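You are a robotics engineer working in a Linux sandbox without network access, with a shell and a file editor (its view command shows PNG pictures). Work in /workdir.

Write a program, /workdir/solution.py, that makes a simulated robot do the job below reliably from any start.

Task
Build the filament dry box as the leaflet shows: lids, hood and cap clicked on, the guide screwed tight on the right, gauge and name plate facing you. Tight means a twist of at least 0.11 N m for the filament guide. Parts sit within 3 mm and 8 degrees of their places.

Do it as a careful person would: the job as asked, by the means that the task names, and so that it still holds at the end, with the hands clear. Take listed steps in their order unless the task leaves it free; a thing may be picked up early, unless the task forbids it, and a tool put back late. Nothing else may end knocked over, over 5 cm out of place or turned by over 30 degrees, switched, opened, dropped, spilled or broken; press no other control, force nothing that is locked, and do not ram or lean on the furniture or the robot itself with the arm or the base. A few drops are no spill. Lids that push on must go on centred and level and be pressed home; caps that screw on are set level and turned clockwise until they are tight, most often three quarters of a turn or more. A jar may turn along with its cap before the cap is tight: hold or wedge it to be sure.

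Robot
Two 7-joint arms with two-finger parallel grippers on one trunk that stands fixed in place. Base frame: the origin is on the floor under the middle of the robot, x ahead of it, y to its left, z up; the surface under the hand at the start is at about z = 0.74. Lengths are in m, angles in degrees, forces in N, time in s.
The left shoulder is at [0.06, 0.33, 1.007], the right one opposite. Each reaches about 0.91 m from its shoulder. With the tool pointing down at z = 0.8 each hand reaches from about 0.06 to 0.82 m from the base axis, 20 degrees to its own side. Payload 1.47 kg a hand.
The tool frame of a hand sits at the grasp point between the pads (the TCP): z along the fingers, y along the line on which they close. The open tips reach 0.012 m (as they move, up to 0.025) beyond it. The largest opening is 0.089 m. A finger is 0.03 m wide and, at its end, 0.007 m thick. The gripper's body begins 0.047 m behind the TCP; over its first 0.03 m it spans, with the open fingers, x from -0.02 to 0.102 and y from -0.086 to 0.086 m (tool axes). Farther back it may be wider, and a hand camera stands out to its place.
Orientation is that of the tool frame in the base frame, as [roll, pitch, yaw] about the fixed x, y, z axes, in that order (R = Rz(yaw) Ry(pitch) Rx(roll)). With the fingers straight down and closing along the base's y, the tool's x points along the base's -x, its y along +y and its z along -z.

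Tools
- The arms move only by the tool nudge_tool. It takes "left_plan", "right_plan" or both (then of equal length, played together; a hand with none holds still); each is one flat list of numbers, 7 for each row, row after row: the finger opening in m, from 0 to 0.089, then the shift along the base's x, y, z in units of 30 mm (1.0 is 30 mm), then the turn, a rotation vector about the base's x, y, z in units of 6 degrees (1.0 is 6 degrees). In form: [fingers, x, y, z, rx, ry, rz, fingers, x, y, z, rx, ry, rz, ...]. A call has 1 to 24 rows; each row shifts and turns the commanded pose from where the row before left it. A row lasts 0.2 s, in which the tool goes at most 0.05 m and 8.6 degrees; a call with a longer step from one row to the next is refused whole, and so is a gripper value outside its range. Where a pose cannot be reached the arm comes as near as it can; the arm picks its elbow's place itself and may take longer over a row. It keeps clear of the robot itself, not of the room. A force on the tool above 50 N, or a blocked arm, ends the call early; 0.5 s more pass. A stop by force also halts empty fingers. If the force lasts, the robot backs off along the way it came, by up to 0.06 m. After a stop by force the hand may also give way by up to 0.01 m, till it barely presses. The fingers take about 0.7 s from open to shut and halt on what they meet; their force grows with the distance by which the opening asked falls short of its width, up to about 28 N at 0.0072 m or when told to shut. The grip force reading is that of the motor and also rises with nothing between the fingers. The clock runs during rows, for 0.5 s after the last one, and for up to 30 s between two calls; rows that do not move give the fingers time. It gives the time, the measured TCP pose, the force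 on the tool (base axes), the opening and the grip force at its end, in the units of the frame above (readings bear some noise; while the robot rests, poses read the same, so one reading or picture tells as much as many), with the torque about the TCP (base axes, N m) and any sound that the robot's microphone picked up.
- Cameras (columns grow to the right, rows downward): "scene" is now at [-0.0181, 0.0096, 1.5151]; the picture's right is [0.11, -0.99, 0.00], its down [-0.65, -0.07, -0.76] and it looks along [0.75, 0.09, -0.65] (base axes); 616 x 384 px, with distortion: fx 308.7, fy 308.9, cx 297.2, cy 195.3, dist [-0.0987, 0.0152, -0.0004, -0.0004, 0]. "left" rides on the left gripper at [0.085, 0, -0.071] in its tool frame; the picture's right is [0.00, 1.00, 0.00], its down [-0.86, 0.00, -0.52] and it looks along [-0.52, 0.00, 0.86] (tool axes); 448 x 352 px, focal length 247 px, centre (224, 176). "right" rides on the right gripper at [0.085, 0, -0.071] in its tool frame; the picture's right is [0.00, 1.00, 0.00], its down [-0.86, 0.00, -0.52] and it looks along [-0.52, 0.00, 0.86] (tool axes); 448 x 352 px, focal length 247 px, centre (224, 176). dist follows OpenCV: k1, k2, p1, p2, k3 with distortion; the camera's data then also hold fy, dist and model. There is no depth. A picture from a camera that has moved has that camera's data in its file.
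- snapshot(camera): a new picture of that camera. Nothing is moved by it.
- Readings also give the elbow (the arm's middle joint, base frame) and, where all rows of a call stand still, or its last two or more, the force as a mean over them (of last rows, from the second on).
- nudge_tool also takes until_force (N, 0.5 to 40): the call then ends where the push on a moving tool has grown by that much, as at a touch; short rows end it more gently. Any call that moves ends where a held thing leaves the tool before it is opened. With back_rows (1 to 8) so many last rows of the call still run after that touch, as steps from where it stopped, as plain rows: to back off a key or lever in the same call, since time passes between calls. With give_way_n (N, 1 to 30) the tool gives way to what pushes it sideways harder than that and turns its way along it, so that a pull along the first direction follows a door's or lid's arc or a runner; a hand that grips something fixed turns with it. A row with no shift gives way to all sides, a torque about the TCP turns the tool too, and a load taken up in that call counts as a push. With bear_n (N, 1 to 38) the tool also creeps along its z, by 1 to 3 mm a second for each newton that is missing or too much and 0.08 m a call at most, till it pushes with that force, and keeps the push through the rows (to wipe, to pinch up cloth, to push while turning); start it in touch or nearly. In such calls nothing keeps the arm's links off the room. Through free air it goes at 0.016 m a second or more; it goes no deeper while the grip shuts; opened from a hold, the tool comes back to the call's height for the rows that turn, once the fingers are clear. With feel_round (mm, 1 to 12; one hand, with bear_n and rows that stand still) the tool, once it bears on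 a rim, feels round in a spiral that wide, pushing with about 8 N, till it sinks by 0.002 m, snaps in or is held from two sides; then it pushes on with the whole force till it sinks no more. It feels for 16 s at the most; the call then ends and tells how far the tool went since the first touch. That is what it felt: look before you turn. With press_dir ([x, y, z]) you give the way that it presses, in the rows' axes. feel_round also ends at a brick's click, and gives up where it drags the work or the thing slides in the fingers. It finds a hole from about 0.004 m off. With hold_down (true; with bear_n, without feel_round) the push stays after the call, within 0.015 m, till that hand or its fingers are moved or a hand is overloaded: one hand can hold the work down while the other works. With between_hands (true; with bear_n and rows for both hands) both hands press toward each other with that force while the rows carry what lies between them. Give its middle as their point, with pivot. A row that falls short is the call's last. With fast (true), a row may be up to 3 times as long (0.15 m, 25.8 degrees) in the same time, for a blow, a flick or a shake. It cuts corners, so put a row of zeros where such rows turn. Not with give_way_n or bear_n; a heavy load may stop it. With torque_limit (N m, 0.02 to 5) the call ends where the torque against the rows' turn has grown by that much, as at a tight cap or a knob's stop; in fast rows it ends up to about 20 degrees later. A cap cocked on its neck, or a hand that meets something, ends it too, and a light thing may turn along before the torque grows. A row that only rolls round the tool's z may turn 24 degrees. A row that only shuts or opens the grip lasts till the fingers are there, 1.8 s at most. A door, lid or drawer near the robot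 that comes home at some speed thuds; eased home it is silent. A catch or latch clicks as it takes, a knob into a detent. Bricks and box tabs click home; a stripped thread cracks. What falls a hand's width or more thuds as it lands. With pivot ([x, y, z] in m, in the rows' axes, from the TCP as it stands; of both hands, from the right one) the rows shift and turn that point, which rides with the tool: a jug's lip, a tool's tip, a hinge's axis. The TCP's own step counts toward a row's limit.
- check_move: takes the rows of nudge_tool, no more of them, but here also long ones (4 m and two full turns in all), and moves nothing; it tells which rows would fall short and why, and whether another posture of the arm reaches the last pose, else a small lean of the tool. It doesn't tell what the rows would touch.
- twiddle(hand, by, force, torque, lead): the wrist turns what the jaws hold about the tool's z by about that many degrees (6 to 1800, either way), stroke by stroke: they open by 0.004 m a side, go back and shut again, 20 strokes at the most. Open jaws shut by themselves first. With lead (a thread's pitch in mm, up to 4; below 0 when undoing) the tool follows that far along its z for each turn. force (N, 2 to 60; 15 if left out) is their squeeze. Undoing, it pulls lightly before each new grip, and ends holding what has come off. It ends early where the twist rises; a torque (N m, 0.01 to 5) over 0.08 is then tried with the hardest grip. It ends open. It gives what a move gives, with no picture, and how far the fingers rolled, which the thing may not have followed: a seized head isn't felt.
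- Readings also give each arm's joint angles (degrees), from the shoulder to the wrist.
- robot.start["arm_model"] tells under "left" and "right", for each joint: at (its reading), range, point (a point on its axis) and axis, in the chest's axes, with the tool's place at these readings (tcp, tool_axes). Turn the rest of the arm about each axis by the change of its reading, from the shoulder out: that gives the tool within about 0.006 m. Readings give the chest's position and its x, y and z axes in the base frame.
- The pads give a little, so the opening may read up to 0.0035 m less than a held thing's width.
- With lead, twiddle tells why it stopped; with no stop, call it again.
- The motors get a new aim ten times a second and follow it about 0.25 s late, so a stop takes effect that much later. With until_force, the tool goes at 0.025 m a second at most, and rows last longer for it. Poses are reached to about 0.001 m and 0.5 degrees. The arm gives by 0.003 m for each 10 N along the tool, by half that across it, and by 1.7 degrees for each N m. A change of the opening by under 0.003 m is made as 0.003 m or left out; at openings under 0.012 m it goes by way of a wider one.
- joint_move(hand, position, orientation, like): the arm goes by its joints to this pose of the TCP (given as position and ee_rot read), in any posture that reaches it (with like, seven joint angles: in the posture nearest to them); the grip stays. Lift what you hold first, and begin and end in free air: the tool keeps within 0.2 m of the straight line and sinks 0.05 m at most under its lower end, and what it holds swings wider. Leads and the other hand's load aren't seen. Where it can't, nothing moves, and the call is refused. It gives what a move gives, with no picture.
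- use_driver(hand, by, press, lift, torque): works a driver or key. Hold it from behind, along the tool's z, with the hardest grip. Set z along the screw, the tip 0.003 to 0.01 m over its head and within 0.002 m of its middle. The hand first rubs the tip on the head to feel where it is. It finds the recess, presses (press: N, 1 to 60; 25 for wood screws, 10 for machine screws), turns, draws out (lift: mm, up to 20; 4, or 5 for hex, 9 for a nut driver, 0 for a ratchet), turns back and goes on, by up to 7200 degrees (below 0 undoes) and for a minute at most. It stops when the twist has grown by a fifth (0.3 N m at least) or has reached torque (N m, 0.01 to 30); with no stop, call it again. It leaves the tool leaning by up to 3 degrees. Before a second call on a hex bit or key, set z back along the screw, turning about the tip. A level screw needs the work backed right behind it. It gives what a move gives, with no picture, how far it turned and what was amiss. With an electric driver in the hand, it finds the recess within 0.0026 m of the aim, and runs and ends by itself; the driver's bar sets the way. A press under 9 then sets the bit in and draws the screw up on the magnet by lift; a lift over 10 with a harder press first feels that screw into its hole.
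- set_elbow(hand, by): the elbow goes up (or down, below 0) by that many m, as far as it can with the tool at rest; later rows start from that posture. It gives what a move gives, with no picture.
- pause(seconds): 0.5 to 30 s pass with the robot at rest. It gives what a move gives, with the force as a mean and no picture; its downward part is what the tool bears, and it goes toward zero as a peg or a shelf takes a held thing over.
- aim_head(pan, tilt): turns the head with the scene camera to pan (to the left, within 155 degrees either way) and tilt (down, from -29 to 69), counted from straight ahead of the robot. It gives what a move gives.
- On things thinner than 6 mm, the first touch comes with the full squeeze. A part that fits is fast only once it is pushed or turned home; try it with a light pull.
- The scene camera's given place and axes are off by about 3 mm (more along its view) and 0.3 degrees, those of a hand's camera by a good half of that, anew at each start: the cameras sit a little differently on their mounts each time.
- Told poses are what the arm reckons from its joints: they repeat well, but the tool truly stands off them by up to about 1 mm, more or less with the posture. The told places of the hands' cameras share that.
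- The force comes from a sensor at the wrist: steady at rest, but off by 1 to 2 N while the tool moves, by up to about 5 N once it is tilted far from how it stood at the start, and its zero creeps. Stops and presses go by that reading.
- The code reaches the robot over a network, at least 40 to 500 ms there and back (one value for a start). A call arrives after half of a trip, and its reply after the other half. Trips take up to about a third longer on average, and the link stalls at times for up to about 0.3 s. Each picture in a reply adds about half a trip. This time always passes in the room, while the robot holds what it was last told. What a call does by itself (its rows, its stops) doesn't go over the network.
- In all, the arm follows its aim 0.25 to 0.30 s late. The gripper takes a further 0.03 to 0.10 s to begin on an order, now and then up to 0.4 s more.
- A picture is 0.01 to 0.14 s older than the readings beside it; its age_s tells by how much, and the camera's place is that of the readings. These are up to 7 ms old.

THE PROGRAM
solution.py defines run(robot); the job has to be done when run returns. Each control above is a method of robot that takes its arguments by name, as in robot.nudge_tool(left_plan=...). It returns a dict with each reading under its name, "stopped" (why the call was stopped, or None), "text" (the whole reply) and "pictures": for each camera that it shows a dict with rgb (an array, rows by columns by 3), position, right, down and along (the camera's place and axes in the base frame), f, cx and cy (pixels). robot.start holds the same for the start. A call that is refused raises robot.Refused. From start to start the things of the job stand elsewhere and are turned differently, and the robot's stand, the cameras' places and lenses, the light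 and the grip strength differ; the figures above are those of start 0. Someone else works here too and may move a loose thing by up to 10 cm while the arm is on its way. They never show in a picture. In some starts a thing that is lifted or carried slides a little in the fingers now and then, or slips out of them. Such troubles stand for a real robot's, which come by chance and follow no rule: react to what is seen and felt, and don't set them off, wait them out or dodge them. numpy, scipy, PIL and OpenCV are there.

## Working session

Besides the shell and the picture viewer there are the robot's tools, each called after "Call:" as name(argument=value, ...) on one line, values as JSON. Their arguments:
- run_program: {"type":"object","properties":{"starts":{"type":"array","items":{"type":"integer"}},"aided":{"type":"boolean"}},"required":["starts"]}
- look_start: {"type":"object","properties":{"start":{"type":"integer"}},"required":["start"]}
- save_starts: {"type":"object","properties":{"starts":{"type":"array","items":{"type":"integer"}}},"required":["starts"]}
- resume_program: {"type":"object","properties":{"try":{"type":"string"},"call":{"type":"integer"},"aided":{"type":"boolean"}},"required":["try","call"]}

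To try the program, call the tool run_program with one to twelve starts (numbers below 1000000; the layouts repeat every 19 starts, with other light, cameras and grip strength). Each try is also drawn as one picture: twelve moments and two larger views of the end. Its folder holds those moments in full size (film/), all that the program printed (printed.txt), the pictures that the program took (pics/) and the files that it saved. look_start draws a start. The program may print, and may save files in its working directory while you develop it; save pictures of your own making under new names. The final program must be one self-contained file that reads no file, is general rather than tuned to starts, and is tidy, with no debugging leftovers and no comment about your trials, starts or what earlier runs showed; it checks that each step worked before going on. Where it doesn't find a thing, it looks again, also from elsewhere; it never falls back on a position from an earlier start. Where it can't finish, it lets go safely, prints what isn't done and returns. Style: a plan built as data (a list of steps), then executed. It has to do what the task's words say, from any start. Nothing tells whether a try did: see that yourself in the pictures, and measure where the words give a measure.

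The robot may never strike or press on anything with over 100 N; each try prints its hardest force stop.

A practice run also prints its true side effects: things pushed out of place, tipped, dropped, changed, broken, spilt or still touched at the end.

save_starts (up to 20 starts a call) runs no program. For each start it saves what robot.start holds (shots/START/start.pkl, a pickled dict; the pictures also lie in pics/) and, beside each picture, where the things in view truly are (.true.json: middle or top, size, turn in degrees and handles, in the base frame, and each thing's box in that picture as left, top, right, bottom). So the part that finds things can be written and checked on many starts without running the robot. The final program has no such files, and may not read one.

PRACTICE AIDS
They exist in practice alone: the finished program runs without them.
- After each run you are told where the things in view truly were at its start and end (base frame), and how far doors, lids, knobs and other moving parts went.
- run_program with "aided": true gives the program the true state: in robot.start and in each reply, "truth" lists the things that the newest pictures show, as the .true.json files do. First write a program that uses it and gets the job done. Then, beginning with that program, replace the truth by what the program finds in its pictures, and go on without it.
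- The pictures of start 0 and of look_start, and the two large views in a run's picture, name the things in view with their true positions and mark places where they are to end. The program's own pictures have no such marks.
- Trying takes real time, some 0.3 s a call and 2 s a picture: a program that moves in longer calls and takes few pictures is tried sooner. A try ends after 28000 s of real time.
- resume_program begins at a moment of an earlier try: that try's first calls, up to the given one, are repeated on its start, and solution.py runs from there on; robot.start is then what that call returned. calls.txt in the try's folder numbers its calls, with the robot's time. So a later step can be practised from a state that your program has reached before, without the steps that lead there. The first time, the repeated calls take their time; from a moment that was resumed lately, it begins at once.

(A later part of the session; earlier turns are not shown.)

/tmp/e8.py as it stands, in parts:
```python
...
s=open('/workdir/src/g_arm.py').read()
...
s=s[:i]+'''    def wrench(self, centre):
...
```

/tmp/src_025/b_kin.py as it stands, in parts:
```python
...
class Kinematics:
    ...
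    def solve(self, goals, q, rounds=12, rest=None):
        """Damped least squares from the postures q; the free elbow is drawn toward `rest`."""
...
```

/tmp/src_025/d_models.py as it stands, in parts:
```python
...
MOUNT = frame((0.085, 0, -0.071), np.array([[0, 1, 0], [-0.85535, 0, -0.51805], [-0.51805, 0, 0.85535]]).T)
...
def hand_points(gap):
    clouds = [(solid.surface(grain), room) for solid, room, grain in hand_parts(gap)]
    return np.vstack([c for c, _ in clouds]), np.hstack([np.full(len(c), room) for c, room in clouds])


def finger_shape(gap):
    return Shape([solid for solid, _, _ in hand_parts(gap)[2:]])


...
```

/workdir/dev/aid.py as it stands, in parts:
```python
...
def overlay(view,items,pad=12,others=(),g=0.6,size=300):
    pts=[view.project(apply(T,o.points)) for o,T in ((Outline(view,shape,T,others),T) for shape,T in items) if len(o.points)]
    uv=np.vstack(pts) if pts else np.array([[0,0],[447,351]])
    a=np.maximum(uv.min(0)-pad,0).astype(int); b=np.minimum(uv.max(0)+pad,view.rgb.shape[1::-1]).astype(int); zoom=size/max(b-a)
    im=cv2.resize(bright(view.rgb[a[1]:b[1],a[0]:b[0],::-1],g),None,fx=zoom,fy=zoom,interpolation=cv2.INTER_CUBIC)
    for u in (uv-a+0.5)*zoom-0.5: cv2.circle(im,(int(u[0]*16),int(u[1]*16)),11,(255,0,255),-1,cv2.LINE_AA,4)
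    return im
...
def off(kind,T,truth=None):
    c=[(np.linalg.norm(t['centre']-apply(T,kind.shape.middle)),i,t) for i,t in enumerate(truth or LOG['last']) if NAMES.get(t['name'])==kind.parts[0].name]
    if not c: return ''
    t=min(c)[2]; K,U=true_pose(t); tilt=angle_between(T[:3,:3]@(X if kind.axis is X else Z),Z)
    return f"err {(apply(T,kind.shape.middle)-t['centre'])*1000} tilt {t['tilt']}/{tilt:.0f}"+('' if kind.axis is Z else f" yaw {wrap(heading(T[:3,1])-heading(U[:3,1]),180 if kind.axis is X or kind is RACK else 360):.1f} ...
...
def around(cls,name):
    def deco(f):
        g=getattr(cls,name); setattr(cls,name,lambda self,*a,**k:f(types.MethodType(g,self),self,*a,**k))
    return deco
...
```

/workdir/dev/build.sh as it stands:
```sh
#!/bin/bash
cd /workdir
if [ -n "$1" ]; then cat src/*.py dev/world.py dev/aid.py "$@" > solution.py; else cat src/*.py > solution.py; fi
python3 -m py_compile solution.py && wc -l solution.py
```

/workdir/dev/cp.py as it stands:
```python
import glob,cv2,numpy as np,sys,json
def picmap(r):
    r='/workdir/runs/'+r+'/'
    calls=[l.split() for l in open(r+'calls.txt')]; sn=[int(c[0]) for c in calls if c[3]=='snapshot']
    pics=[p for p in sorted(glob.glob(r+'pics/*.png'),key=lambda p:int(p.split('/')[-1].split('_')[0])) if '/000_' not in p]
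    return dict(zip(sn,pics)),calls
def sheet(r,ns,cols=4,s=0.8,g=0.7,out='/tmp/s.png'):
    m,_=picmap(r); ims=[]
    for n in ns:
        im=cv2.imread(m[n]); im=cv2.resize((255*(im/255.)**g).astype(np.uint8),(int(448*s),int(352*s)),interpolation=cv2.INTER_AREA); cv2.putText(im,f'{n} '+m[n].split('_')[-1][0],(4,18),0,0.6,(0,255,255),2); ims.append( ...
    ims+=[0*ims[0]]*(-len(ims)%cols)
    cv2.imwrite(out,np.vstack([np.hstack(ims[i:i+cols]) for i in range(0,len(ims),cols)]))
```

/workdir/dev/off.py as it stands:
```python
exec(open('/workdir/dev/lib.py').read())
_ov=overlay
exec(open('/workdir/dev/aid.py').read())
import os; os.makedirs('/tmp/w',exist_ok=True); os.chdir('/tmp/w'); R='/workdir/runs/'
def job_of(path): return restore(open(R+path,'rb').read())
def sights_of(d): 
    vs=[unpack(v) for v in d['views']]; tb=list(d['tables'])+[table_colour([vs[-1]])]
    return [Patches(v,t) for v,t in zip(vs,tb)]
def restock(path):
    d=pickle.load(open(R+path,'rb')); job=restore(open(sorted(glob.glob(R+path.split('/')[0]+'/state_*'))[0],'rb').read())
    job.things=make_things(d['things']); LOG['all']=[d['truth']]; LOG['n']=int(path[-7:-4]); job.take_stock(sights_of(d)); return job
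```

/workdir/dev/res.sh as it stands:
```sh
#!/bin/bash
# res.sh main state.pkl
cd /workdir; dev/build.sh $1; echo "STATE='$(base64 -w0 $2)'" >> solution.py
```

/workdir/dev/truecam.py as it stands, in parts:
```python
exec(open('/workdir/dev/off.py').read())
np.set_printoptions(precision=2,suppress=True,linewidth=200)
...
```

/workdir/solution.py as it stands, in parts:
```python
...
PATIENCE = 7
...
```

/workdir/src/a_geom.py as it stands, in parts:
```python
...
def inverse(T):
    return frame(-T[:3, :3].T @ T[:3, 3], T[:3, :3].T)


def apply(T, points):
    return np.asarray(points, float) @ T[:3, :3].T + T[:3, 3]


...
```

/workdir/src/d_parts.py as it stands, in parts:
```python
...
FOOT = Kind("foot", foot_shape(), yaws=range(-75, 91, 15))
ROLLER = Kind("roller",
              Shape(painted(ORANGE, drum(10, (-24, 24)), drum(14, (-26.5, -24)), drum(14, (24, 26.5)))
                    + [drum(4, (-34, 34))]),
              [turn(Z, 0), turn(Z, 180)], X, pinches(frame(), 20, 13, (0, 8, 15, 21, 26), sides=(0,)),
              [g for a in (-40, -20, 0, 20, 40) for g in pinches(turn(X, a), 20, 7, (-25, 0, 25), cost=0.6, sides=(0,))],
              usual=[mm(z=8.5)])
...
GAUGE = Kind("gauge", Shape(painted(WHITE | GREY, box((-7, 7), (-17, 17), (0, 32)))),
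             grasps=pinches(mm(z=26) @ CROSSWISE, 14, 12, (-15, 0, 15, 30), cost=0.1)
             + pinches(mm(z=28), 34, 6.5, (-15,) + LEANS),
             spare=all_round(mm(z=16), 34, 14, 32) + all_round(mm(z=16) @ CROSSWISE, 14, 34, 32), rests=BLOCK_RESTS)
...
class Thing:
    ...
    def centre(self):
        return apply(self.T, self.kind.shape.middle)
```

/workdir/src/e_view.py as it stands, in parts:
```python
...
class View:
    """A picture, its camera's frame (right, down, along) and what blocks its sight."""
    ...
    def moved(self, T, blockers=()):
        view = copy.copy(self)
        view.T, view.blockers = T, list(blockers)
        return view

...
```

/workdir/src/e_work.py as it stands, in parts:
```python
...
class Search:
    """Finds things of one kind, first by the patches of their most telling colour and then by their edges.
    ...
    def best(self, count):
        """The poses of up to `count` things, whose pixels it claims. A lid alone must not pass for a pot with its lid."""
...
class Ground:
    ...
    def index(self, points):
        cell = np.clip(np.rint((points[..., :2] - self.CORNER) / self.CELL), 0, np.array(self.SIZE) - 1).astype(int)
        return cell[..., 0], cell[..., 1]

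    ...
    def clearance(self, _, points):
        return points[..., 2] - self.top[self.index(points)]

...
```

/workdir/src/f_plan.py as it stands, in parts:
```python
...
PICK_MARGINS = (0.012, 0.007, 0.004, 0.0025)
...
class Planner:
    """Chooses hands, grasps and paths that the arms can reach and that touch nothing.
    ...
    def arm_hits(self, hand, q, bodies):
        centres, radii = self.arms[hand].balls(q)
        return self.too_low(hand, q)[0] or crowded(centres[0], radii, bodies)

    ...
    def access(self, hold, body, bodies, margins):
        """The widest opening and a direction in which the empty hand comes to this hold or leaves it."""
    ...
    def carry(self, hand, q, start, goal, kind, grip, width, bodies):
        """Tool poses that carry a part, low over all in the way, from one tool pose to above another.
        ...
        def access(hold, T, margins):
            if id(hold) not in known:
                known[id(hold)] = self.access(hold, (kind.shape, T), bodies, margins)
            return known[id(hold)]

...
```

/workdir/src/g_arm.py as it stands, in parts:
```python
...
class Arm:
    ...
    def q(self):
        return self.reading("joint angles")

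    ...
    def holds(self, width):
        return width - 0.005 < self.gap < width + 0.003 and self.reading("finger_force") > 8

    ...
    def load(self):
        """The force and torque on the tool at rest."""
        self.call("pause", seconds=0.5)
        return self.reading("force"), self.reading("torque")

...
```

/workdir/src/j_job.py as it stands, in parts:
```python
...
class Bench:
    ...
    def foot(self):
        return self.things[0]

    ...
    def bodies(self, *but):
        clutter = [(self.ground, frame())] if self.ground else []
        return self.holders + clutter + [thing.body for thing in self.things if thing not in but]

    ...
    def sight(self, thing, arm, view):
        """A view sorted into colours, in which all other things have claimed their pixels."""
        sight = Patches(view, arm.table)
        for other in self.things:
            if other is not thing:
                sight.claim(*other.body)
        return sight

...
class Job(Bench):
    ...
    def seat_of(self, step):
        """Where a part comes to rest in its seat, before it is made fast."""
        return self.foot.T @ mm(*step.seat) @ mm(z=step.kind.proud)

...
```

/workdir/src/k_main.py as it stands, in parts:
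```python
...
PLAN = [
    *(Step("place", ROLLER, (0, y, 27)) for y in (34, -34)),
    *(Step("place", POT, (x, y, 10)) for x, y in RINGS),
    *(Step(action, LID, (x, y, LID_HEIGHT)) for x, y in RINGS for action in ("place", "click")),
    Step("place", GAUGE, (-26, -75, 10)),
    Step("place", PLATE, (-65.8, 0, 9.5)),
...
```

Call:
run_program(starts=[190,186], aided=true)

```text
start 190: the program ran to its end; ended at 1559 s after 818 calls; force stops 0; side effects: none; picture: runs/052_start190/film.png
truly, at the start (base frame, m): spool roller middle [0.478, 0.131, 0.763], turned -95.0 degrees; spool roller middle [0.473, 0.061, 0.763], turned -95.0 degrees; silica gel pot middle [0.621, 0.263, 0.76], turned 141.0 degrees; silica gel pot middle [0.621, 0.355, 0.76], turned 167.0 degrees; silica gel pot middle [0.776, -0.013, 0.76], turned 50.0 degrees; humidity gauge middle [0.479, -0.017, 0.756], turned 158.0 degrees; name plate middle [0.471, -0.158, 0.752], turned 4.0 degrees; sample spool middle [0.73, 0.197, 0.806], turned -74.0 degrees; gel pot lid middle [0.514, 0.253, 0.745], turned -49.0 degrees; gel pot lid middle [0.514, 0.312, 0.745], turned -88.0 degrees; gel pot lid middle [0.484, 0.386, 0.745], turned -168.0 degrees; clear hood middle [0.72, -0.271, 0.789], turned 43.0 degrees; filament guide middle [0.47, -0.269, 0.755], turned -162.0 degrees; dust cap middle [0.521, -0.264, 0.748], turned -90.0 degrees; roller holder middle [0.476, 0.097, 0.751], turned -95.0 degrees; spool holder middle [0.73, 0.197, 0.753], turned -74.0 degrees
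truly, at the end (base frame, m): spool roller middle [0.66, 0.033, 0.767], turned -90.0 degrees; silica gel pot middle [0.681, -0.078, 0.77], turned 113.0 degrees; silica gel pot middle [0.638, 0.076, 0.77], turned 137.0 degrees; humidity gauge middle [0.633, -0.075, 0.766], turned -90.0 degrees; name plate middle [0.594, -0.001, 0.762], turned -91.0 degrees; sample spool middle [0.66, -0.001, 0.827], turned -90.0 degrees; gel pot lid middle [0.682, 0.076, 0.79], turned -80.0 degrees; gel pot lid middle [0.681, -0.078, 0.79], turned -133.0 degrees; gel pot lid middle [0.638, 0.076, 0.79], turned 162.0 degrees; clear hood middle [0.659, -0.001, 0.836], turned -91.0 degrees; filament guide middle [0.659, -0.073, 0.917], turned -133.0 degrees; dust cap middle [0.659, -0.073, 0.932], turned -76.0 degrees
LEFT 0

start 186: the program ran to its end; ended at 1257 s after 735 calls; force stops 0; side effects: none; picture: runs/052_start186/film.png
truly, at the start (base frame, m): spool roller middle [0.525, -0.145, 0.763], turned -93.0 degrees; spool roller middle [0.521, -0.215, 0.763], turned -93.0 degrees; silica gel pot middle [0.814, 0.253, 0.76], turned -34.0 degrees; silica gel pot middle [0.585, 0.131, 0.76], turned -74.0 degrees; silica gel pot middle [0.687, 0.281, 0.76], turned -176.0 degrees; humidity gauge middle [0.593, -0.229, 0.756], turned -104.0 degrees; name plate middle [0.55, -0.284, 0.752], turned -117.0 degrees; sample spool middle [0.826, 0.093, 0.806], turned -61.0 degrees; gel pot lid middle [0.558, 0.073, 0.745], turned -20.0 degrees; gel pot lid middle [0.674, 0.102, 0.745], turned -45.0 degrees; gel pot lid middle [0.551, 0.189, 0.745], turned -89.0 degrees; clear hood middle [0.76, -0.362, 0.789], turned -68.0 degrees; filament guide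 middle [0.551, -0.342, 0.755], turned -26.0 degrees; dust cap middle [0.713, -0.572, 0.748], turned 15.0 degrees; roller holder middle [0.523, -0.179, 0.751], turned -93.0 degrees; dry box foot middle [0.7, -0.1, 0.756], turned -90.0 degrees
truly, at the end (base frame, m): spool roller middle [0.71, -0.066, 0.767], turned -90.0 degrees; spool roller middle [0.71, -0.135, 0.767], turned -90.0 degrees; silica gel pot middle [0.731, -0.178, 0.77], turned -64.0 degrees; silica gel pot middle [0.732, -0.024, 0.77], turned -89.0 degrees; silica gel pot middle [0.688, -0.024, 0.77], turned 153.0 degrees; humidity gauge middle [0.684, -0.176, 0.766], turned -90.0 degrees; name plate middle [0.644, -0.1, 0.762], turned -90.0 degrees; sample spool middle [0.709, -0.101, 0.827], turned -90.0 degrees; gel pot lid middle [0.731, -0.178, 0.79], turned -50.0 degrees; gel pot lid middle [0.732, -0.024, 0.79], turned -45.0 degrees; gel pot lid middle [0.688, -0.024, 0.79], turned -104.0 degrees; clear hood middle [0.71, -0.101, 0.836], turned -90.0 degrees; filament guide middle [0.709, -0.173, 0.917], turned -10.0 degrees; dust cap middle [0.709, -0.173, 0.932], turned 45.0 degrees
LEFT 0
```

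```bash
cd /workdir; cp dev/clean_v4.py solution.py; grep -v '^   #' runs/052_start190/log.txt | grep -v ' found ' | cut -c1-150 | head -30; grep -v '^   #' runs/052_start186/log.txt | grep -v ' found ' | cut -c1-150 | grep -A26 '== place gauge' | head -50
```

```text
 #30 stock cpu 15 foot err [-0.6 -1.3 -0.3] tilt 0/0 yaw -0.3 unsure []
== place roller 31 67.7 cpu 18
 #31 plan roller r2 lean 15/15 open 0.044/0.032 q [ 55  29 -10 115 -15  28  66] to [659.5  32.6 767. ]  cpu 0
 #34 locate roller moved [-0.3 -0.5  0. ] [0.  0.  0.6] s0.63/0.91 L0.64 err [ 0.3  0.3 -0.5] tilt 90/90 yaw 0.3 
 #34 plan roller r2 lean 15/15 open 0.044/0.032 q [ 55  29 -10 115 -15  28  65] to [659.5  32.6 767. ]  cpu 0
 #37 locate roller moved [-0.2 -0.2  0. ] [0.  0.  0.1] s0.62/0.91 L0.63 err [ 0.1  0.1 -0.5] tilt 90/90 yaw 0.3 
 #42 held roller moved [-0.5 -0.2 -0.1] [-0.   0.   0.2] s0.61/0.59 L0.58 err [-0.3  0.3 -1.3] tilt 90/90 yaw 0.3 
 #42 locate foot moved [0.3 1.5 0. ] [0.  0.  0.3] s0.70/0.68 L0.59 err [-0.3  0.1 -0.3] tilt 0/0 yaw 0.0 
 #46 down left -0.9
 #49 locate foot moved [ 0.3 -0.2 -0. ] [ 0.  0. -0.] s0.71/0.83 L0.59 err [-0.1 -0.1 -0.3] tilt 0/0 yaw -0.0 
 #49 locate roller moved [1.3 0.1 0. ] [-0.  -0.  -0.5] s0.59/0.95 L0.67 err [ 1.2  0.1 -0. ] tilt 90/90 yaw -0.5 
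 #49 result roller [ 1.3 34.1 27. ] (0, 34, 27)
== place roller 50 102.8 cpu 21
 #50 plan roller r2 lean 15/15 open 0.044/0.032 q [ 58  38  -9 100 -13  35  66] to [659.9 -34.1 767. ]  cpu 0
 #52 locate roller moved [-0.   0.6  0. ] [ 0.   0.  -0.6] s0.59/0.91 L0.64 err [ 0.8 -0.2 -0.5] tilt 90/90 yaw 0.5 
 #52 plan roller r2 lean 15/15 open 0.044/0.032 q [ 58  38  -9 100 -13  35  66] to [659.9 -34.1 767. ]  cpu 0
 #55 locate roller moved [-0.4  0.3  0. ] [ 0.   0.  -0.1] s0.61/0.91 L0.63 err [ 0.5  0.  -0.5] tilt 90/90 yaw 0.4 
 #59 held roller moved [ 0.1 -0.2  0.6] [-0.   0.3  0. ] s0.63/0.59 L0.59 err [ 0.7 -0.2  0.5] tilt 90/90 yaw 0.0 
 #59 locate foot moved [-0.2  0.2  0. ] [0.  0.  0.1] s0.69/0.57 L0.53 err [-0.2  0.1 -0.3] tilt 0/0 yaw 0.0 
 #63 down left 1.0
 #66 locate foot moved [0.  0.4 0. ] [0. 0. 0.] s0.68/0.78 L0.55 err [-0.2  0.5 -0.3] tilt 0/0 yaw 0.1 
 #66 locate roller moved [0.4 0.2 0. ] [-0.   0.  -0.1] s0.59/0.96 L0.66 err [ 0.2  0.7 -0. ] tilt 90/90 yaw -0.0 
 #66 result roller [  0.4 -33.8  27. ] (0, -34, 27)
== place pot 67 132.4 cpu 23
 #67 plan pot r4 lean 30/30 open 0.054/0.036 q [ 21  56   3  75   3  19 -11] to [681.7  77.5 750. ]  cpu 0
 #69 locate pot moved [1.2 1.6 0. ] [0. 0. 0.] s0.73/1.00 L0.66 err [-0.2  0.7 -0.2] tilt 0/0 
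 #69 plan pot r4 lean 30/30 open 0.054/0.036 q [ 21  56   3  74   3  20 -10] to [681.7  77.5 750. ]  cpu 0
 #72 locate pot moved [ 0.  -0.3  0. ] [0. 0. 0.] s0.76/1.00 L0.59 err [-0.2  0.4 -0.2] tilt 0/0 
 #76 held pot moved [0.4 0.2 0.2] [ 0.1 -0.1  0. ] s0.70/0.94 L0.53 err [-0.1 -0.   0.5] tilt 0/0 
 #76 locate foot moved [ 0.  -0.8  0. ] [ 0.  0. -0.] s0.54/0.33 L0.36 err [-0.2 -0.3 -0.3] tilt 0/0 yaw 0.1 
== place gauge 291 516.4 cpu 102
 #293 locate gauge moved [-0.7 -0.   0. ] [0.  0.  0.1] s0.77/1.00 L0.43 err [-1.1  1.4  0. ] tilt 0/0 yaw -179.3 
 #293 face gauge marked False turned [  -0.    -0.  -179.9] err [-1.1  1.4  0. ] tilt 0/0 yaw 0.7
 #293 plan gauge r10 lean 8/8 open 0.058/0.040 q [ 14  24  -3 120  -5  29  29] to [ 683.4 -174.2  750. ]  cpu 0
 #295 locate gauge moved [ 1.  -0.1  0. ] [ 0.   0.  -0.8] s0.84/1.00 L0.67 err [-0.1  1.3  0. ] tilt 0/0 yaw -0.1 
 #295 plan gauge r10 lean 8/8 open 0.058/0.040 q [ 14  24  -3 119  -5  29  30] to [ 683.4 -174.2  750. ]  cpu 0
 #298 locate gauge moved [-0.2 -0.2  0. ] [ 0.   0.  -0.5] s0.72/1.00 L0.64 err [-0.3  1.1  0. ] tilt 0/0 yaw -0.6 
 #302 held gauge moved [-0.4  0.1 -0. ] [-0.   0.2 -0. ] s0.69/0.65 L0.59 err [-0.5  0.3 -0.2] tilt 0/0 yaw -0.1 
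 #302 locate foot moved [ 0.6 -0.3  0. ] [-0.  0. -0.] s0.62/0.50 L0.49 err [-0.1  0.5 -0.3] tilt 0/0 yaw 0.0 
 #309 down left 0.1
 #312 locate foot moved [-0.   0.1  0. ] [ 0.  -0.   0.1] s0.63/0.67 L0.54 err [-0.1  0.6 -0.3] tilt 0/0 yaw 0.1 
 #312 locate gauge moved [-0.  -0.4  0. ] [ 0. -0.  0.] s0.90/0.77 L0.42 err [-0.9  1.2 -0. ] tilt 0/0 yaw 0.2 
 #316 locate gauge moved [ 0.1 -0.   0. ] [-0.   0.  -0.2] s0.90/0.74 L0.37 err [-0.9  1.2 -0. ] tilt 0/0 yaw -0.0 
 #316 face gauge marked True turned [-0.   0.  -0.2] err [-0.9  1.2 -0. ] tilt 0/0 yaw -0.0
 #316 result gauge [-25.9 -75.4  10. ] (-26, -75, 10)
== place name plate 317 559.2 cpu 104
 #321 locate name plate moved [-0.3  0.2  0. ] [ 0.   0.  -0.4] s0.80/1.00 L0.69 err [-0.6  1.1  0. ] tilt 0/0 yaw -179.7 
 #321 face name plate marked False turned [  0.    0.  179.6] err [-0.6  1.1  0. ] tilt 0/0 yaw 0.3
 #321 plan name plate r10 lean 8/8 open 0.074/0.062 q [ 11  19  -4 130  -8  24  40] to [644.1 -99.5 749.5]  cpu 0
 #323 locate name plate moved [ 0.6 -0.4  0. ] [0. 0. 0.] s0.88/1.00 L0.66 err [-0.   0.8  0. ] tilt 0/0 yaw 0.3 
 #323 plan name plate r10 lean 8/8 open 0.064/0.062 q [ 11  19  -4 130  -8  24  40] to [644.1 -99.5 749.5]  cpu 0
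 #326 locate name plate moved [-0.  0.  0.] [ 0.   0.  -0.2] s0.76/1.00 L0.69 err [-0.   0.8  0. ] tilt 0/0 yaw 0.1 
 #331 held name plate moved [ 0.1 -0.1  0.6] [ 0.1 -0.8  0.1] s0.80/0.72 L0.63 err [0.1 1.  0.3] tilt 0/1 yaw 0.1 
 #331 locate foot moved [-0.  -0.1  0. ] [-0.   0.  -0.2] s0.69/0.41 L0.51 err [-0.1  0.6 -0.3] tilt 0/0 yaw -0.0 
 #335 down left 1.1
 #338 locate foot moved [-0.1  0.1  0. ] [ 0. -0.  0.] s0.71/0.44 L0.51 err [-0.2  0.7 -0.3] tilt 0/0 yaw -0.0 
 #338 locate name plate moved [ 0.1 -0.2  0. ] [ 0.  -0.   0.5] s0.83/0.73 L0.65 err [ 0.1  0.6 -0.5] tilt 0/0 yaw 0.5 
```

```bash
cd /workdir; cat > dev/replay.py <<'E'
exec(open('/workdir/dev/off.py').read()); exec(open('/workdir/dev/cp.py').read())
def view_of(job,m,n,gap=0.0887):
    j=json.load(open(m[n].replace('.png','.json'))); j['rgb']=cv2.imread(m[n])[...,::-1]; v=View(j); tool=v.T@inverse(MOUNT); arm=job.arms[m[n].split('_')[-1][:-4]]
    return v.moved(tool@arm.mount,[(finger_shape(gap),tool)]),arm
def reexamine(job,thing,run,ns):
    m,_=picmap(run); S=[job.sight(thing,a,v) for v,a in (view_of(job,m,n) for n in ns)]
    return next(Search(S,thing.kind,job.ground,job.bodies(thing),True).best(1)),S
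E
cat > /tmp/r1.py <<'E'
exec(open('/workdir/dev/replay.py').read())
job=job_of('052_start190/state_031.pkl'); th=min((t for t in job.things if t.kind is ROLLER),key=lambda t:t.centre[1])
th.T,S=reexamine(job,th,'051_start190',[70,72,76,81]); print(th.centre*1000,th.T[:3,0],(inverse(job.foot.T)@th.T)[:3,3]*1000)
pickle.dump(th.T,open('/tmp/roller190.pkl','wb'))
cv2.imwrite('/tmp/s.png',np.hstack([cv2.copyMakeBorder(i,0,401-i.shape[0],0,401-i.shape[1],0) for i in [overlay(s.view,[(ROLLER.shape,th.T)],20,job.bodies(th),size=400) for s in S]]))
P=job.planner; bodies=job.bodies(th); goal=job.seat_of(PLAN[0])
picks,places=P.holds(ROLLER,[th.T,goal],[*ROLLER.grasps,*ROLLER.spare]); G=ROLLER.grasps+ROLLER.spare
for h in picks:
    i=[g is h.grasp for g in G].index(True)
    pts,room=hand_points(0.0225); w=apply(h.tool,pts); c=FOOT.shape.clearance(job.foot.T,w)-room; k=c.argmin()
    print(h.hand[0],i,f'{c.min()*1000:.1f}',(apply(inverse(job.foot.T),w[k])*1000).round(0),bool(P.access(h,th.body,bodies,PICK_MARGINS)),end=' | ') if h.hand=='right' else 0
E
python3 /tmp/r1.py; sed -n 1,10p src/d_parts.py
```

```text
 #31 found roller m0 [648.   51.3 767. ] 
[648.   51.3 767. ] [-0.6  0.8  0.1] [-11.6  52.7  27. ]
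r 2 -2.5 [-9. 66. 16.] False | r 15 -1.7 [-30.  43.  28.] False | r 3 -2.2 [-6. 74. 15.] False | r 1 -2.5 [-7. 70. 16.] False | r 9 -1.7 [-30.  43.  28.] False | r 4 -2.3 [-5. 74. 15.] False | r 16 -2.1 [-30.  42.  30.] False | r 18 -2.8 [-10.  36.   8.] False | r 19 -2.2 [-31.  37.  21.] False | r 6 -2.8 [-10.  36.   8.] False | r 17 -2.8 [-32.  41.  26.] False | r 0 -2.0 [-5. 73. 15.] False | r 10 -1.6 [-31.  43.  31.] False | r 8 -2.1 [-30.  42.  30.] False | r 0 -2.0 [-5. 73. 15.] False | r 5 -2.2 [-31.  37.  21.] False | r 14 -1.6 [-31.  43.  31.] False | r 13 -1.3 [-28.  43.  22.] False | r 1 -1.4 [-29.  44.  31.] False | r 12 -1.0 [-29.  44.  30.] False | r 12 -1.0 [-29.  44.  30.] False | r 11 -1.3 [-28.  43.  22.] False | r 7 -2.8 [-32.  41.  26.] False | 
# ---------------------------------------------------------------- the parts

Grasp = collections.namedtuple("Grasp", "T width cost")


def pinches(at, width, reach, leans, depth=3.0, cost=0.0, sides=(0, 180)):
    """Grasps that close along the y of the frame `at` on its origin, coming from its z.

    The lowest corner of the pads ends `reach` mm past that origin, at each lean of the tool.
```

View /tmp/s.png

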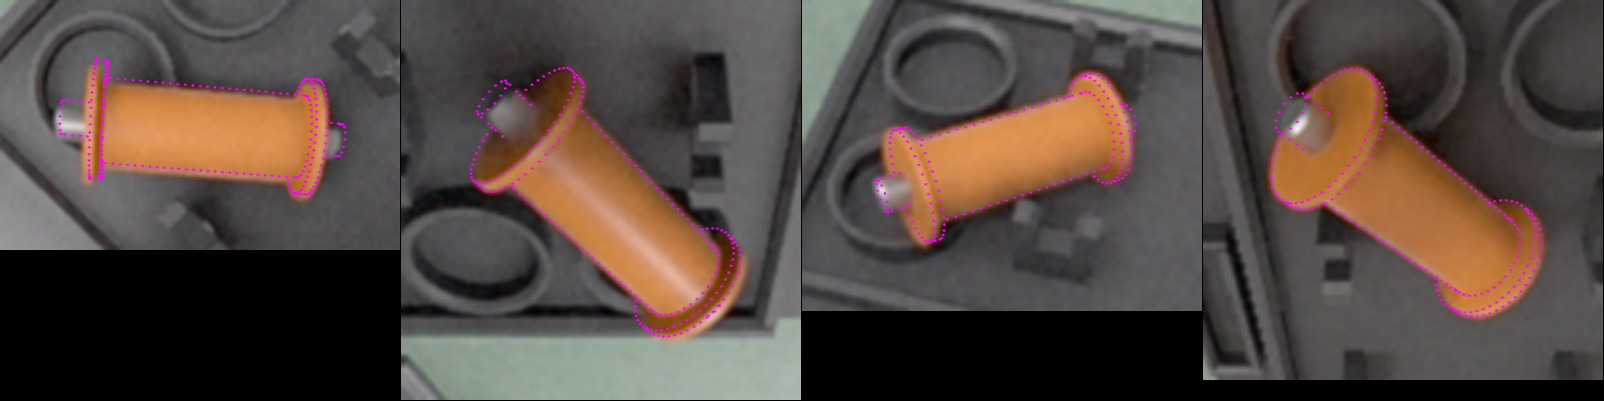

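```bash
cd /workdir; dev/res.sh dev/none.py runs/052_start186/state_291.pkl; cat >> solution.py <<'E'
RESURVEY=True; PATIENCE=1; STATE_N=309
@around(Planner,'carry')
def _(g,self,*a):
    r=g(*a)
    if r is None and sys._getframe(2).f_code.co_name=='put': print(' carry NONE q',a[1]); pickle.dump((a[:4],a[5:7]),open('carry.pkl','wb'))
    return r
E
```

```text
2256 solution.py
```

Call:
resume_program(try="051_start186", call=309, aided=true)

```text
start 186: the program ran to its end; ended at 763 s after 88 calls; force stops 0; side effects: none; picture: runs/053_start186/film.png
truly, at the start (base frame, m): spool roller middle [0.525, -0.145, 0.763], turned -93.0 degrees; spool roller middle [0.521, -0.215, 0.763], turned -93.0 degrees; silica gel pot middle [0.814, 0.253, 0.76], turned -34.0 degrees; silica gel pot middle [0.585, 0.131, 0.76], turned -74.0 degrees; silica gel pot middle [0.687, 0.281, 0.76], turned -176.0 degrees; humidity gauge middle [0.593, -0.229, 0.756], turned -104.0 degrees; name plate middle [0.55, -0.284, 0.752], turned -117.0 degrees; sample spool middle [0.826, 0.093, 0.806], turned -61.0 degrees; gel pot lid middle [0.558, 0.073, 0.745], turned -20.0 degrees; gel pot lid middle [0.674, 0.102, 0.745], turned -45.0 degrees; gel pot lid middle [0.551, 0.189, 0.745], turned -89.0 degrees; clear hood middle [0.76, -0.362, 0.789], turned -68.0 degrees; filament guide middle [0.551, -0.342, 0.755], turned -26.0 degrees; dust cap middle [0.713, -0.572, 0.748], turned 15.0 degrees; roller holder middle [0.523, -0.179, 0.751], turned -93.0 degrees; dry box foot middle [0.7, -0.1, 0.756], turned -90.0 degrees
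truly, at the end (base frame, m): spool roller middle [0.711, -0.066, 0.767], turned -91.0 degrees; spool roller middle [0.711, -0.134, 0.767], turned -90.0 degrees; silica gel pot middle [0.732, -0.177, 0.77], turned -65.0 degrees; silica gel pot middle [0.732, -0.023, 0.77], turned -90.0 degrees; silica gel pot middle [0.688, -0.023, 0.77], turned 155.0 degrees; humidity gauge middle [0.539, -0.044, 0.747], turned -120.0 degrees; name plate middle [0.55, -0.284, 0.752], turned -117.0 degrees; sample spool middle [0.826, 0.093, 0.806], turned -61.0 degrees; gel pot lid middle [0.732, -0.177, 0.79], turned -23.0 degrees; gel pot lid middle [0.732, -0.023, 0.79], turned -45.0 degrees; gel pot lid middle [0.688, -0.023, 0.79], turned -104.0 degrees; clear hood middle [0.76, -0.362, 0.789], turned -68.0 degrees; filament guide middle [0.551, -0.342, 0.755], turned -26.0 degrees; dust cap middle [0.713, -0.572, 0.748], turned 15.0 degrees
LEFT 9
```

```bash
cd /workdir; cp dev/clean_v4.py solution.py; d=$(ls -d runs/053*); grep -v ' found ' $d/log.txt | cut -c1-190 | tail -32; cat src/b_kin.py
```

```text
 #373 locate gauge moved [ 0.7 -0.7  0. ] [-0.   0.  -0.4] s0.90/1.00 L0.70 err [-0.7  1.2 -0. ] tilt 90/90 yaw -0.2 
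 #373 face gauge marked False turned [-0.   0.  -0.4] err [-0.7  1.2 -0. ] tilt 90/90 yaw -0.2
 #373 plan gauge l53 lean 60/30 open 0.058/0.046 q [ 47  48  -3 130  14 -58   2] to [550. -50. 740.] VIA tilt 0 cpu 6
   #374 nudge r t718 p [496.   -1.9 979.3] F [0.0, 0.5, -0.1] M [-0.16, -0.02, -0.02] g 0.0888 0.0   q [ 68  15 -25 101 -20  66  97]
   #375 joint r t721 p [ 379.7 -500.  1069.7] F [-0.5, 0.3, 0.4] M [-0.06, -0.05, -0.02] g 0.0888 0.0   q [-28 -30  -3 130   4  71 -31]
   #376 joint l t725 p [476.   -6.6 980.5] F [-2.4, -2.3, -0.3] M [0.15, -0.2, 0.42] g 0.0888 0.0   q [ 46   2   5 148  35 -33 -20]
   #377 nudge l t728 p [476.6  -7.  799.2] F [-2.5, -2.4, -0.1] M [0.17, -0.17, 0.44] g 0.058 0.1   q [ 42  39   5 143  16 -63  -3]
 #378 locate gauge moved [ 0.  -0.1  0. ] [ 0. -0. -0.] s0.76/1.00 L0.68 err [-0.7  1.1 -0. ] tilt 90/90 yaw -0.2 
 #378 plan gauge l53 lean 60/30 open 0.058/0.046 q [ 47  48  -3 130  14 -58   2] to [550. -50. 740.] VIA tilt 0 cpu 6
   #379 nudge l t735 p [475.6  -7.9 799.7] F [-2.3, -2.6, 0.0] M [0.2, -0.15, 0.45] g 0.058 0.1   q [ 42  39   5 143  17 -63  -3]
   #380 nudge l t739 p [521.8 -33.  767.7] F [-2.6, -2.5, 0.0] M [0.18, -0.15, 0.45] g 0.058 0.1   q [ 41  48   4 130  15 -60  -3]
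 #381 locate gauge moved [ 0.5 -0.2  0. ] [ 0.  -0.   0.5] s0.80/1.00 L0.68 err [-0.2  0.8 -0. ] tilt 90/90 yaw 0.2 
   #382 nudge l t740 p [524.2 -36.4 767.8] F [-2.6, -2.2, -0.1] M [0.16, -0.18, 0.42] g 0.058 0.0   q [ 41  48   4 130  15 -58  -4]
   #383 nudge l t742 p [525.7 -35.3 767.2] F [-2.4, -2.5, -0.2] M [0.16, -0.19, 0.43] g 0.058 0.1   q [ 41  48   3 130  14 -58  -4]
   #384 nudge l t743 p [525.2 -35.5 766.8] F [-2.6, -2.5, 0.2] M [0.19, -0.14, 0.43] g 0.034 28.0   q [ 41  48   3 130  14 -58  -4]
 carry NONE q [ 40.9  48.1   3.4 129.5  14.5 -58.1  -3.6]
   #385 nudge l t745 p [525.3 -35.1 782.4] F [-2.6, -2.4, -0.3] M [0.17, -0.18, 0.44] g 0.034 27.3   q [ 41  46   3 131  15 -58  -4]
 #386 held gauge moved [-0.8  0.5  4.4] [-3.3 -5.7  0.2] s0.89/0.51 L0.66 err [-0.7  0.9  1.9] tilt 91/97 yaw -0.3 SLID
   #387 nudge l t747 p [527.  -37.7 785.7] F [-2.6, -2.3, -0.4] M [0.19, -0.22, 0.41] g 0.034 27.9   q [ 42  40   4 131  18 -46  -6]
 #388 held gauge moved [ 0.1  0.  -0.2] [-0.  -0.   0.2] s0.83/0.51 L0.58 err [-0.8  0.4  1.4] tilt 84/90 yaw -0.2 
   #389 nudge l t748 p [527.7 -37.4 786. ] F [-2.4, -2.2, -0.3] M [0.19, -0.2, 0.38] g 0.034 27.5   q [ 41  40   4 131  17 -46  -6]
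   #390 pause l t749 p [527.6 -37.4 786. ] F [-2.4, -2.2, -0.3] M [0.19, -0.19, 0.38] g 0.034 27.7   q [ 41  40   4 131  17 -46  -6]
   #391 nudge l t751 p [528.3 -37.8 769.7] F [-2.2, -2.3, 0.3] M [0.21, -0.22, 0.4] g 0.034 27.6 STOP  q [ 41  43   4 130  17 -47  -5]
   #392 pause l t752 p [528.2 -37.8 769.7] F [-2.1, -2.2, 0.5] M [0.22, -0.21, 0.41] g 0.034 28.2   q [ 41  43   4 130  17 -47  -5]
 #392 down left 3.4
   #393 nudge l t754 p [528.2 -37.8 769.7] F [-2.5, -2.4, 0.0] M [0.21, -0.2, 0.41] g 0.058 0.1   q [ 41  43   4 130  17 -47  -5]
   #394 nudge l t756 p [479.3  -8.7 802.7] F [-2.4, -2.3, 0.0] M [0.2, -0.18, 0.39] g 0.058 0.0   q [ 42  33   5 144  19 -51  -5]
no free way for the gauge; looking again
   #395 nudge l t758 p [479.   -9.3 867. ] F [-2.3, -2.3, 0.0] M [0.2, -0.18, 0.38] g 0.058 0.0   q [ 43  19   5 147  23 -41  -9]
   #396 nudge l t760 p [479.   -9.2 981. ] F [-2.5, -2.1, 0.0] M [0.2, -0.2, 0.38] g 0.058 0.1   q [ 52   0   2 141  58 -22 -41]
   #397 joint l t763 p [ 380.6  499.2 1069.4] F [-0.7, -0.6, -0.2] M [0.09, -0.07, 0.02] g 0.058 0.1   q [-27 -30  -3 130   4  71 -31]
LEFT [('place', 'gauge'), ('place', 'name plate'), ('place', 'spool'), ('place', 'hood'), ('click', 'hood'), ('place', 'guide'), ('screw', 'guide'), ('place', 'cap'), ('click', 'cap')]

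# ---------------------------------------------------------------- arm kinematics

class Kinematics:
    """Forward and inverse kinematics of one arm, for many postures at once (degrees)."""

    STIFF = np.array([0.0, 0.04, 0.4, 0.0, 0.2, 0.0, 0.02])
    STRAIGHT_ELBOW = 22.0

    def __init__(self, start, hand):
        model = start["arm_model"][hand]
        chest = frame(start["chest position"], np.array(start["chest axes"]).T)
        self.zero = np.array(model["at"], float)
        self.low, self.high = np.array(model["range"], float).T
        self.low[3] = self.STRAIGHT_ELBOW
        self.points = apply(chest, model["point"])
        self.axes = unit(np.array(model["axis"]) @ chest[:3, :3].T)
        self.tool = chest @ frame(model["tcp"], Rotation.from_matrix(np.array(model["tool_axes"]).T).as_matrix())
        self.shoulder = self.points[0]
        self.side = np.sign(self.shoulder[1])
        self.cross = np.array([np.cross(np.eye(3), a) for a in self.axes])

    def forward(self, q):
        """Tool frames, and each joint's point and axis."""
        q = np.atleast_2d(q)
        n = len(q)
        angle = np.radians(q - self.zero)
        R, t = np.tile(np.eye(3), (n, 1, 1)), np.zeros((n, 3))
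        points, axes = np.empty((n, 7, 3)), np.empty((n, 7, 3))
        for j, K in enumerate(self.cross):
            points[:, j], axes[:, j] = R @ self.points[j] + t, R @ self.axes[j]
            a = angle[:, j, None, None]
            R = R @ (np.eye(3) + np.sin(a) * K + (1 - np.cos(a)) * (K @ K))
            t = points[:, j] - R @ self.points[j]
        T = np.tile(np.eye(4), (n, 1, 1))
        T[:, :3, :3], T[:, :3, 3] = R @ self.tool[:3, :3], R @ self.tool[:3, 3] + t
        return T, points, axes

    def _linearise(self, q, goals):
        T, points, axes = self.forward(q)
        spin = Rotation.from_matrix(goals[:, :3, :3] @ T[:, :3, :3].transpose(0, 2, 1)).as_rotvec()
        error = np.concatenate([goals[:, :3, 3] - T[:, :3, 3], 0.3 * spin], axis=1)
        J = np.concatenate([np.cross(axes, T[:, None, :3, 3] - points), 0.3 * axes], axis=2)
        return error, J.transpose(0, 2, 1)

    def solve(self, goals, q, rounds=12, rest=None):
        """Damped least squares from the postures q; the free elbow is drawn toward `rest`."""
        q = np.array(q, float)
        for k in range(rounds):
            error, J = self._linearise(q, goals)
            back = J.transpose(0, 2, 1) @ np.linalg.inv(J @ J.transpose(0, 2, 1) + 2e-4 * np.eye(6))
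            wish = np.radians(rest - q) * self.STIFF if rest is not None and k < rounds - 6 else 0 * q
            step = wish + (back @ (error - (J @ wish[..., None])[..., 0])[..., None])[..., 0]
            step /= np.maximum(1.0, np.abs(step).max(axis=1, keepdims=True) / 0.5)
            q = np.clip(q + np.degrees(step), self.low + 4, self.high - 4)
        error, J = self._linearise(q, goals)
        ease = np.sqrt(np.abs(np.linalg.eigvalsh(J @ J.transpose(0, 2, 1))[:, 0]))
        return q, np.where(np.linalg.norm(error, axis=1) < 0.0008, ease, 0.0)

    def postures(self, goals, rest):
        """A posture like `rest` for each goal, and its ease (zero out of reach)."""
        q = np.tile(np.array(rest, float), (len(goals), 1))
        out = goals[:, :3, 3] - 0.2 * goals[:, :3, 2] - self.shoulder
        q[:, 0] -= self.side * np.degrees(np.arctan2(out[:, 1], out[:, 0]))
        local = self.forward(q)[0][:, :3, :3].transpose(0, 2, 1) @ goals[:, :3, :3]
        roll = np.degrees(np.arctan2(local[:, 1, 0] - local[:, 0, 1], local[:, 0, 0] + local[:, 1, 1]))
        q[:, 6] = np.clip(roll * np.sign(self.axes[6] @ self.tool[:3, 2]), -160, 160)
        return self.solve(goals, q, rounds=26, rest=np.array(rest, float))

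    def balls(self, q):
        """Centres and radii of balls that cover the elbow, forearm and wrist."""
        T, points, axes = self.forward(q)
        elbow, wrist, flange = points[:, 3], points[:, 4], points[:, 6]
        back = axes[:, 4] * np.sign(((elbow - wrist) * axes[:, 4]).sum(axis=1, keepdims=True))
        centres = [elbow, wrist] + [wrist + back * d for d in (0.07, 0.14, 0.21, 0.28)]
        centres += [flange - T[:, :3, 2] * d for d in (0.04, 0.11)]
        return np.stack(centres, axis=1), np.array([0.08, 0.075, 0.07, 0.06, 0.06, 0.06, 0.055, 0.06])
```

```bash
cd /workdir; cat > /tmp/r2.py <<'E'
exec(open('/workdir/dev/replay.py').read())
st=sorted(glob.glob(R+'053_start186/state_*')); print(st)
job=job_of(st[0][len(R):]); P=job.planner; th=[t for t in job.things if t.kind is GAUGE][0]
(h,q,A,B),(grip,w)=pickle.load(open(R+'053_start186/carry.pkl','rb'))
print(q,np.round(P.arms[h].low),np.round(P.arms[h].high))
old=Planner.track
def tr(self,hand,q,tools,bodies,least=0.01):
    out=[]
    for t in tools:
        f,e=self.arms[hand].solve(t[None],q[None],rounds=5); out.append((round(e[0],3),int(np.abs(f[0]-q).max()),bool(self.arm_hits(hand,f,bodies)))); q=f[0]
    print(q,[(float(a),b,int(c)) for a,b,c in out]); return None
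Planner.track=tr
for qq in (q,P.arms[h].solve(A[None],np.array([[47,48,-3,130,14,-58,2.]]))[0][0]): P.carry(h,qq,A,B,GAUGE,grip,w,job.bodies(th))
E
python3 /tmp/r2.py; python3 -c "import mujoco" ; cat dev/testplan.py | head -30
```

```text
['/workdir/runs/053_start186/state_337.pkl']
[ 40.9  48.1   3.4 129.5  14.5 -58.1  -3.6] [-175. -116. -175.   22. -175.  -95. -175.] [175. 118. 175. 181. 175. 178. 175.]
[ 14.3  97.4 118.9  28.7  89.4 -87.4 -78.5] [(0.11, 1, 0), (0.108, 1, 0), (0.088, 12, 0), (0.06, 17, 0), (0.022, 28, 0), (0.0, 43, 0), (0.062, 15, 0), (0.06, 13, 0), (0.042, 16, 0), (0.0, 25, 0), (0.0, 23, 0), (0.0, 22, 0), (0.0, 9, 0), (0.0, 18, 0), (0.0, 5, 0), (0.0, 8, 0), (0.0, 17, 0), (0.0, 5, 0), (0.0, 9, 0), (0.0, 12, 0)]
[ 22.3  93.2 -59.6  26.  -89.8 -87.6 -98.6] [(0.11, 1, 0), (0.108, 1, 0), (0.105, 16, 0), (0.091, 17, 0), (0.068, 19, 0), (0.031, 29, 0), (0.045, 36, 0), (0.061, 15, 0), (0.059, 15, 0), (0.037, 19, 0), (0.0, 22, 0), (0.0, 26, 0), (0.0, 14, 0), (0.0, 4, 0), (0.0, 7, 0), (0.0, 18, 0), (0.0, 7, 0), (0.0, 22, 0), (0.0, 8, 0), (0.0, 10, 0), (0.0, 22, 0), (0.0, 7, 0), (0.0, 8, 0), (0.0, 9, 0), (0.0, 9, 0), (0.0, 9, 0), (0.0, 11, 0), (0.0, 27, 0), (0.0, 8, 0), (0.0, 20, 0), (0.0, 17, 0), (0.0, 16, 0), (0.0, 5, 0), (0.0, 9, 0)]
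[ 60.6  58.2 -50.4  84.9  74.7  78.4  49.4] [(0.109, 1, 0), (0.108, 1, 0), (0.088, 11, 0), (0.061, 15, 0), (0.028, 23, 0), (0.055, 30, 0), (0.085, 13, 0), (0.103, 10, 0), (0.11, 9, 0), (0.109, 8, 0), (0.105, 7, 0), (0.101, 6, 0), (0.097, 5, 0), (0.095, 4, 0), (0.094, 3, 0), (0.095, 3, 0), (0.098, 4, 0), (0.102, 4, 0), (0.102, 0, 0), (0.103, 1, 0)]
[ 22.3  93.2 -59.6  26.  -89.8 -87.6 -98.6] [(0.109, 1, 0), (0.108, 1, 0), (0.105, 17, 0), (0.091, 18, 0), (0.068, 20, 0), (0.036, 29, 0), (0.044, 37, 0), (0.061, 14, 0), (0.059, 15, 0), (0.037, 19, 0), (0.0, 22, 0), (0.0, 27, 0), (0.0, 15, 0), (0.0, 4, 0), (0.0, 7, 0), (0.0, 18, 0), (0.0, 7, 0), (0.0, 22, 0), (0.0, 8, 0), (0.0, 10, 0), (0.0, 22, 0), (0.0, 7, 0), (0.0, 8, 0), (0.0, 9, 0), (0.0, 9, 0), (0.0, 9, 0), (0.0, 11, 0), (0.0, 27, 0), (0.0, 8, 0), (0.0, 20, 0), (0.0, 17, 0), (0.0, 16, 0), (0.0, 5, 0), (0.0, 9, 0)]
exec(open('/workdir/dev/lib.py').read())
import types
FOOTS=[(.65,0),(.80,-.10),(.70,.05),(.75,.05),(.75,.05),(.65,.1),(.65,-.05),(.65,.1),(.65,.1),(.65,.05),(.70,0),(.70,0),(.70,-.05),(.70,.05),(.70,.05),(.70,-.10),(.75,.05),(.70,.05),(.75,.05)]
class Flat:
    def __init__(s,F): s.F=F
    def is_open(s,p): return (p[...,0]>0.42)&(p[...,0]<s.F[0,3]+0.24)&(np.abs(p[...,1]-s.F[1,3])<0.55)
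def layout(s):
    job=Job(types.SimpleNamespace(start=start(s)))
    F=shift(FOOTS[s][0]+.0098,FOOTS[s][1],TABLE); job.things=[Thing(FOOT,F)]; job.foot.seat=(0,0,0)
    job.things+=[Thing(*true_pose(t)) for t in truth(s) if true_pose(t)[0] not in (None,FOOT)]
    job.fixtures=[(Shape([box((260,400),(-200,300),(0,280))]),F)]+[(SPOOL_HOLDER,t.T) for t in job.things if t.kind is SPOOL]
    job.ground=Flat(F); return job
def sim(job,step):
    c=[t for t in job.things if t.kind is step.kind and t.seat is None]
    if not c: return step.kind.name[:2]+'?'
    t=min(c,key=lambda t:distance(t.T,job.seat_of(step))); goal=job.seat_of(step); o=step.kind.name[:2]
    try:
        for _ in range(4):
            r=job.plan(t,goal); h=r.pick.hold
            o+=f":{h.hand[0]}{[g is h.grasp for g in list(t.kind.grasps)+list(t.kind.hauls)].index(True)}/{h.cost+r.place.hold.cost:.1f}"; t.T=r.goal
            if r.goal is goal: break
    except Trouble: o+='!!FAIL'
    t.T=goal; t.seat=step.seat; return o
if __name__=='__main__':
  for s in map(int,sys.argv[1:]):
    job=layout(s); t0=time.time()
    print(s,' '.join(sim(job,st) for st in PLAN if st.action=='place'),f'{time.time()-t0:.0f}s',flush=True)
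```

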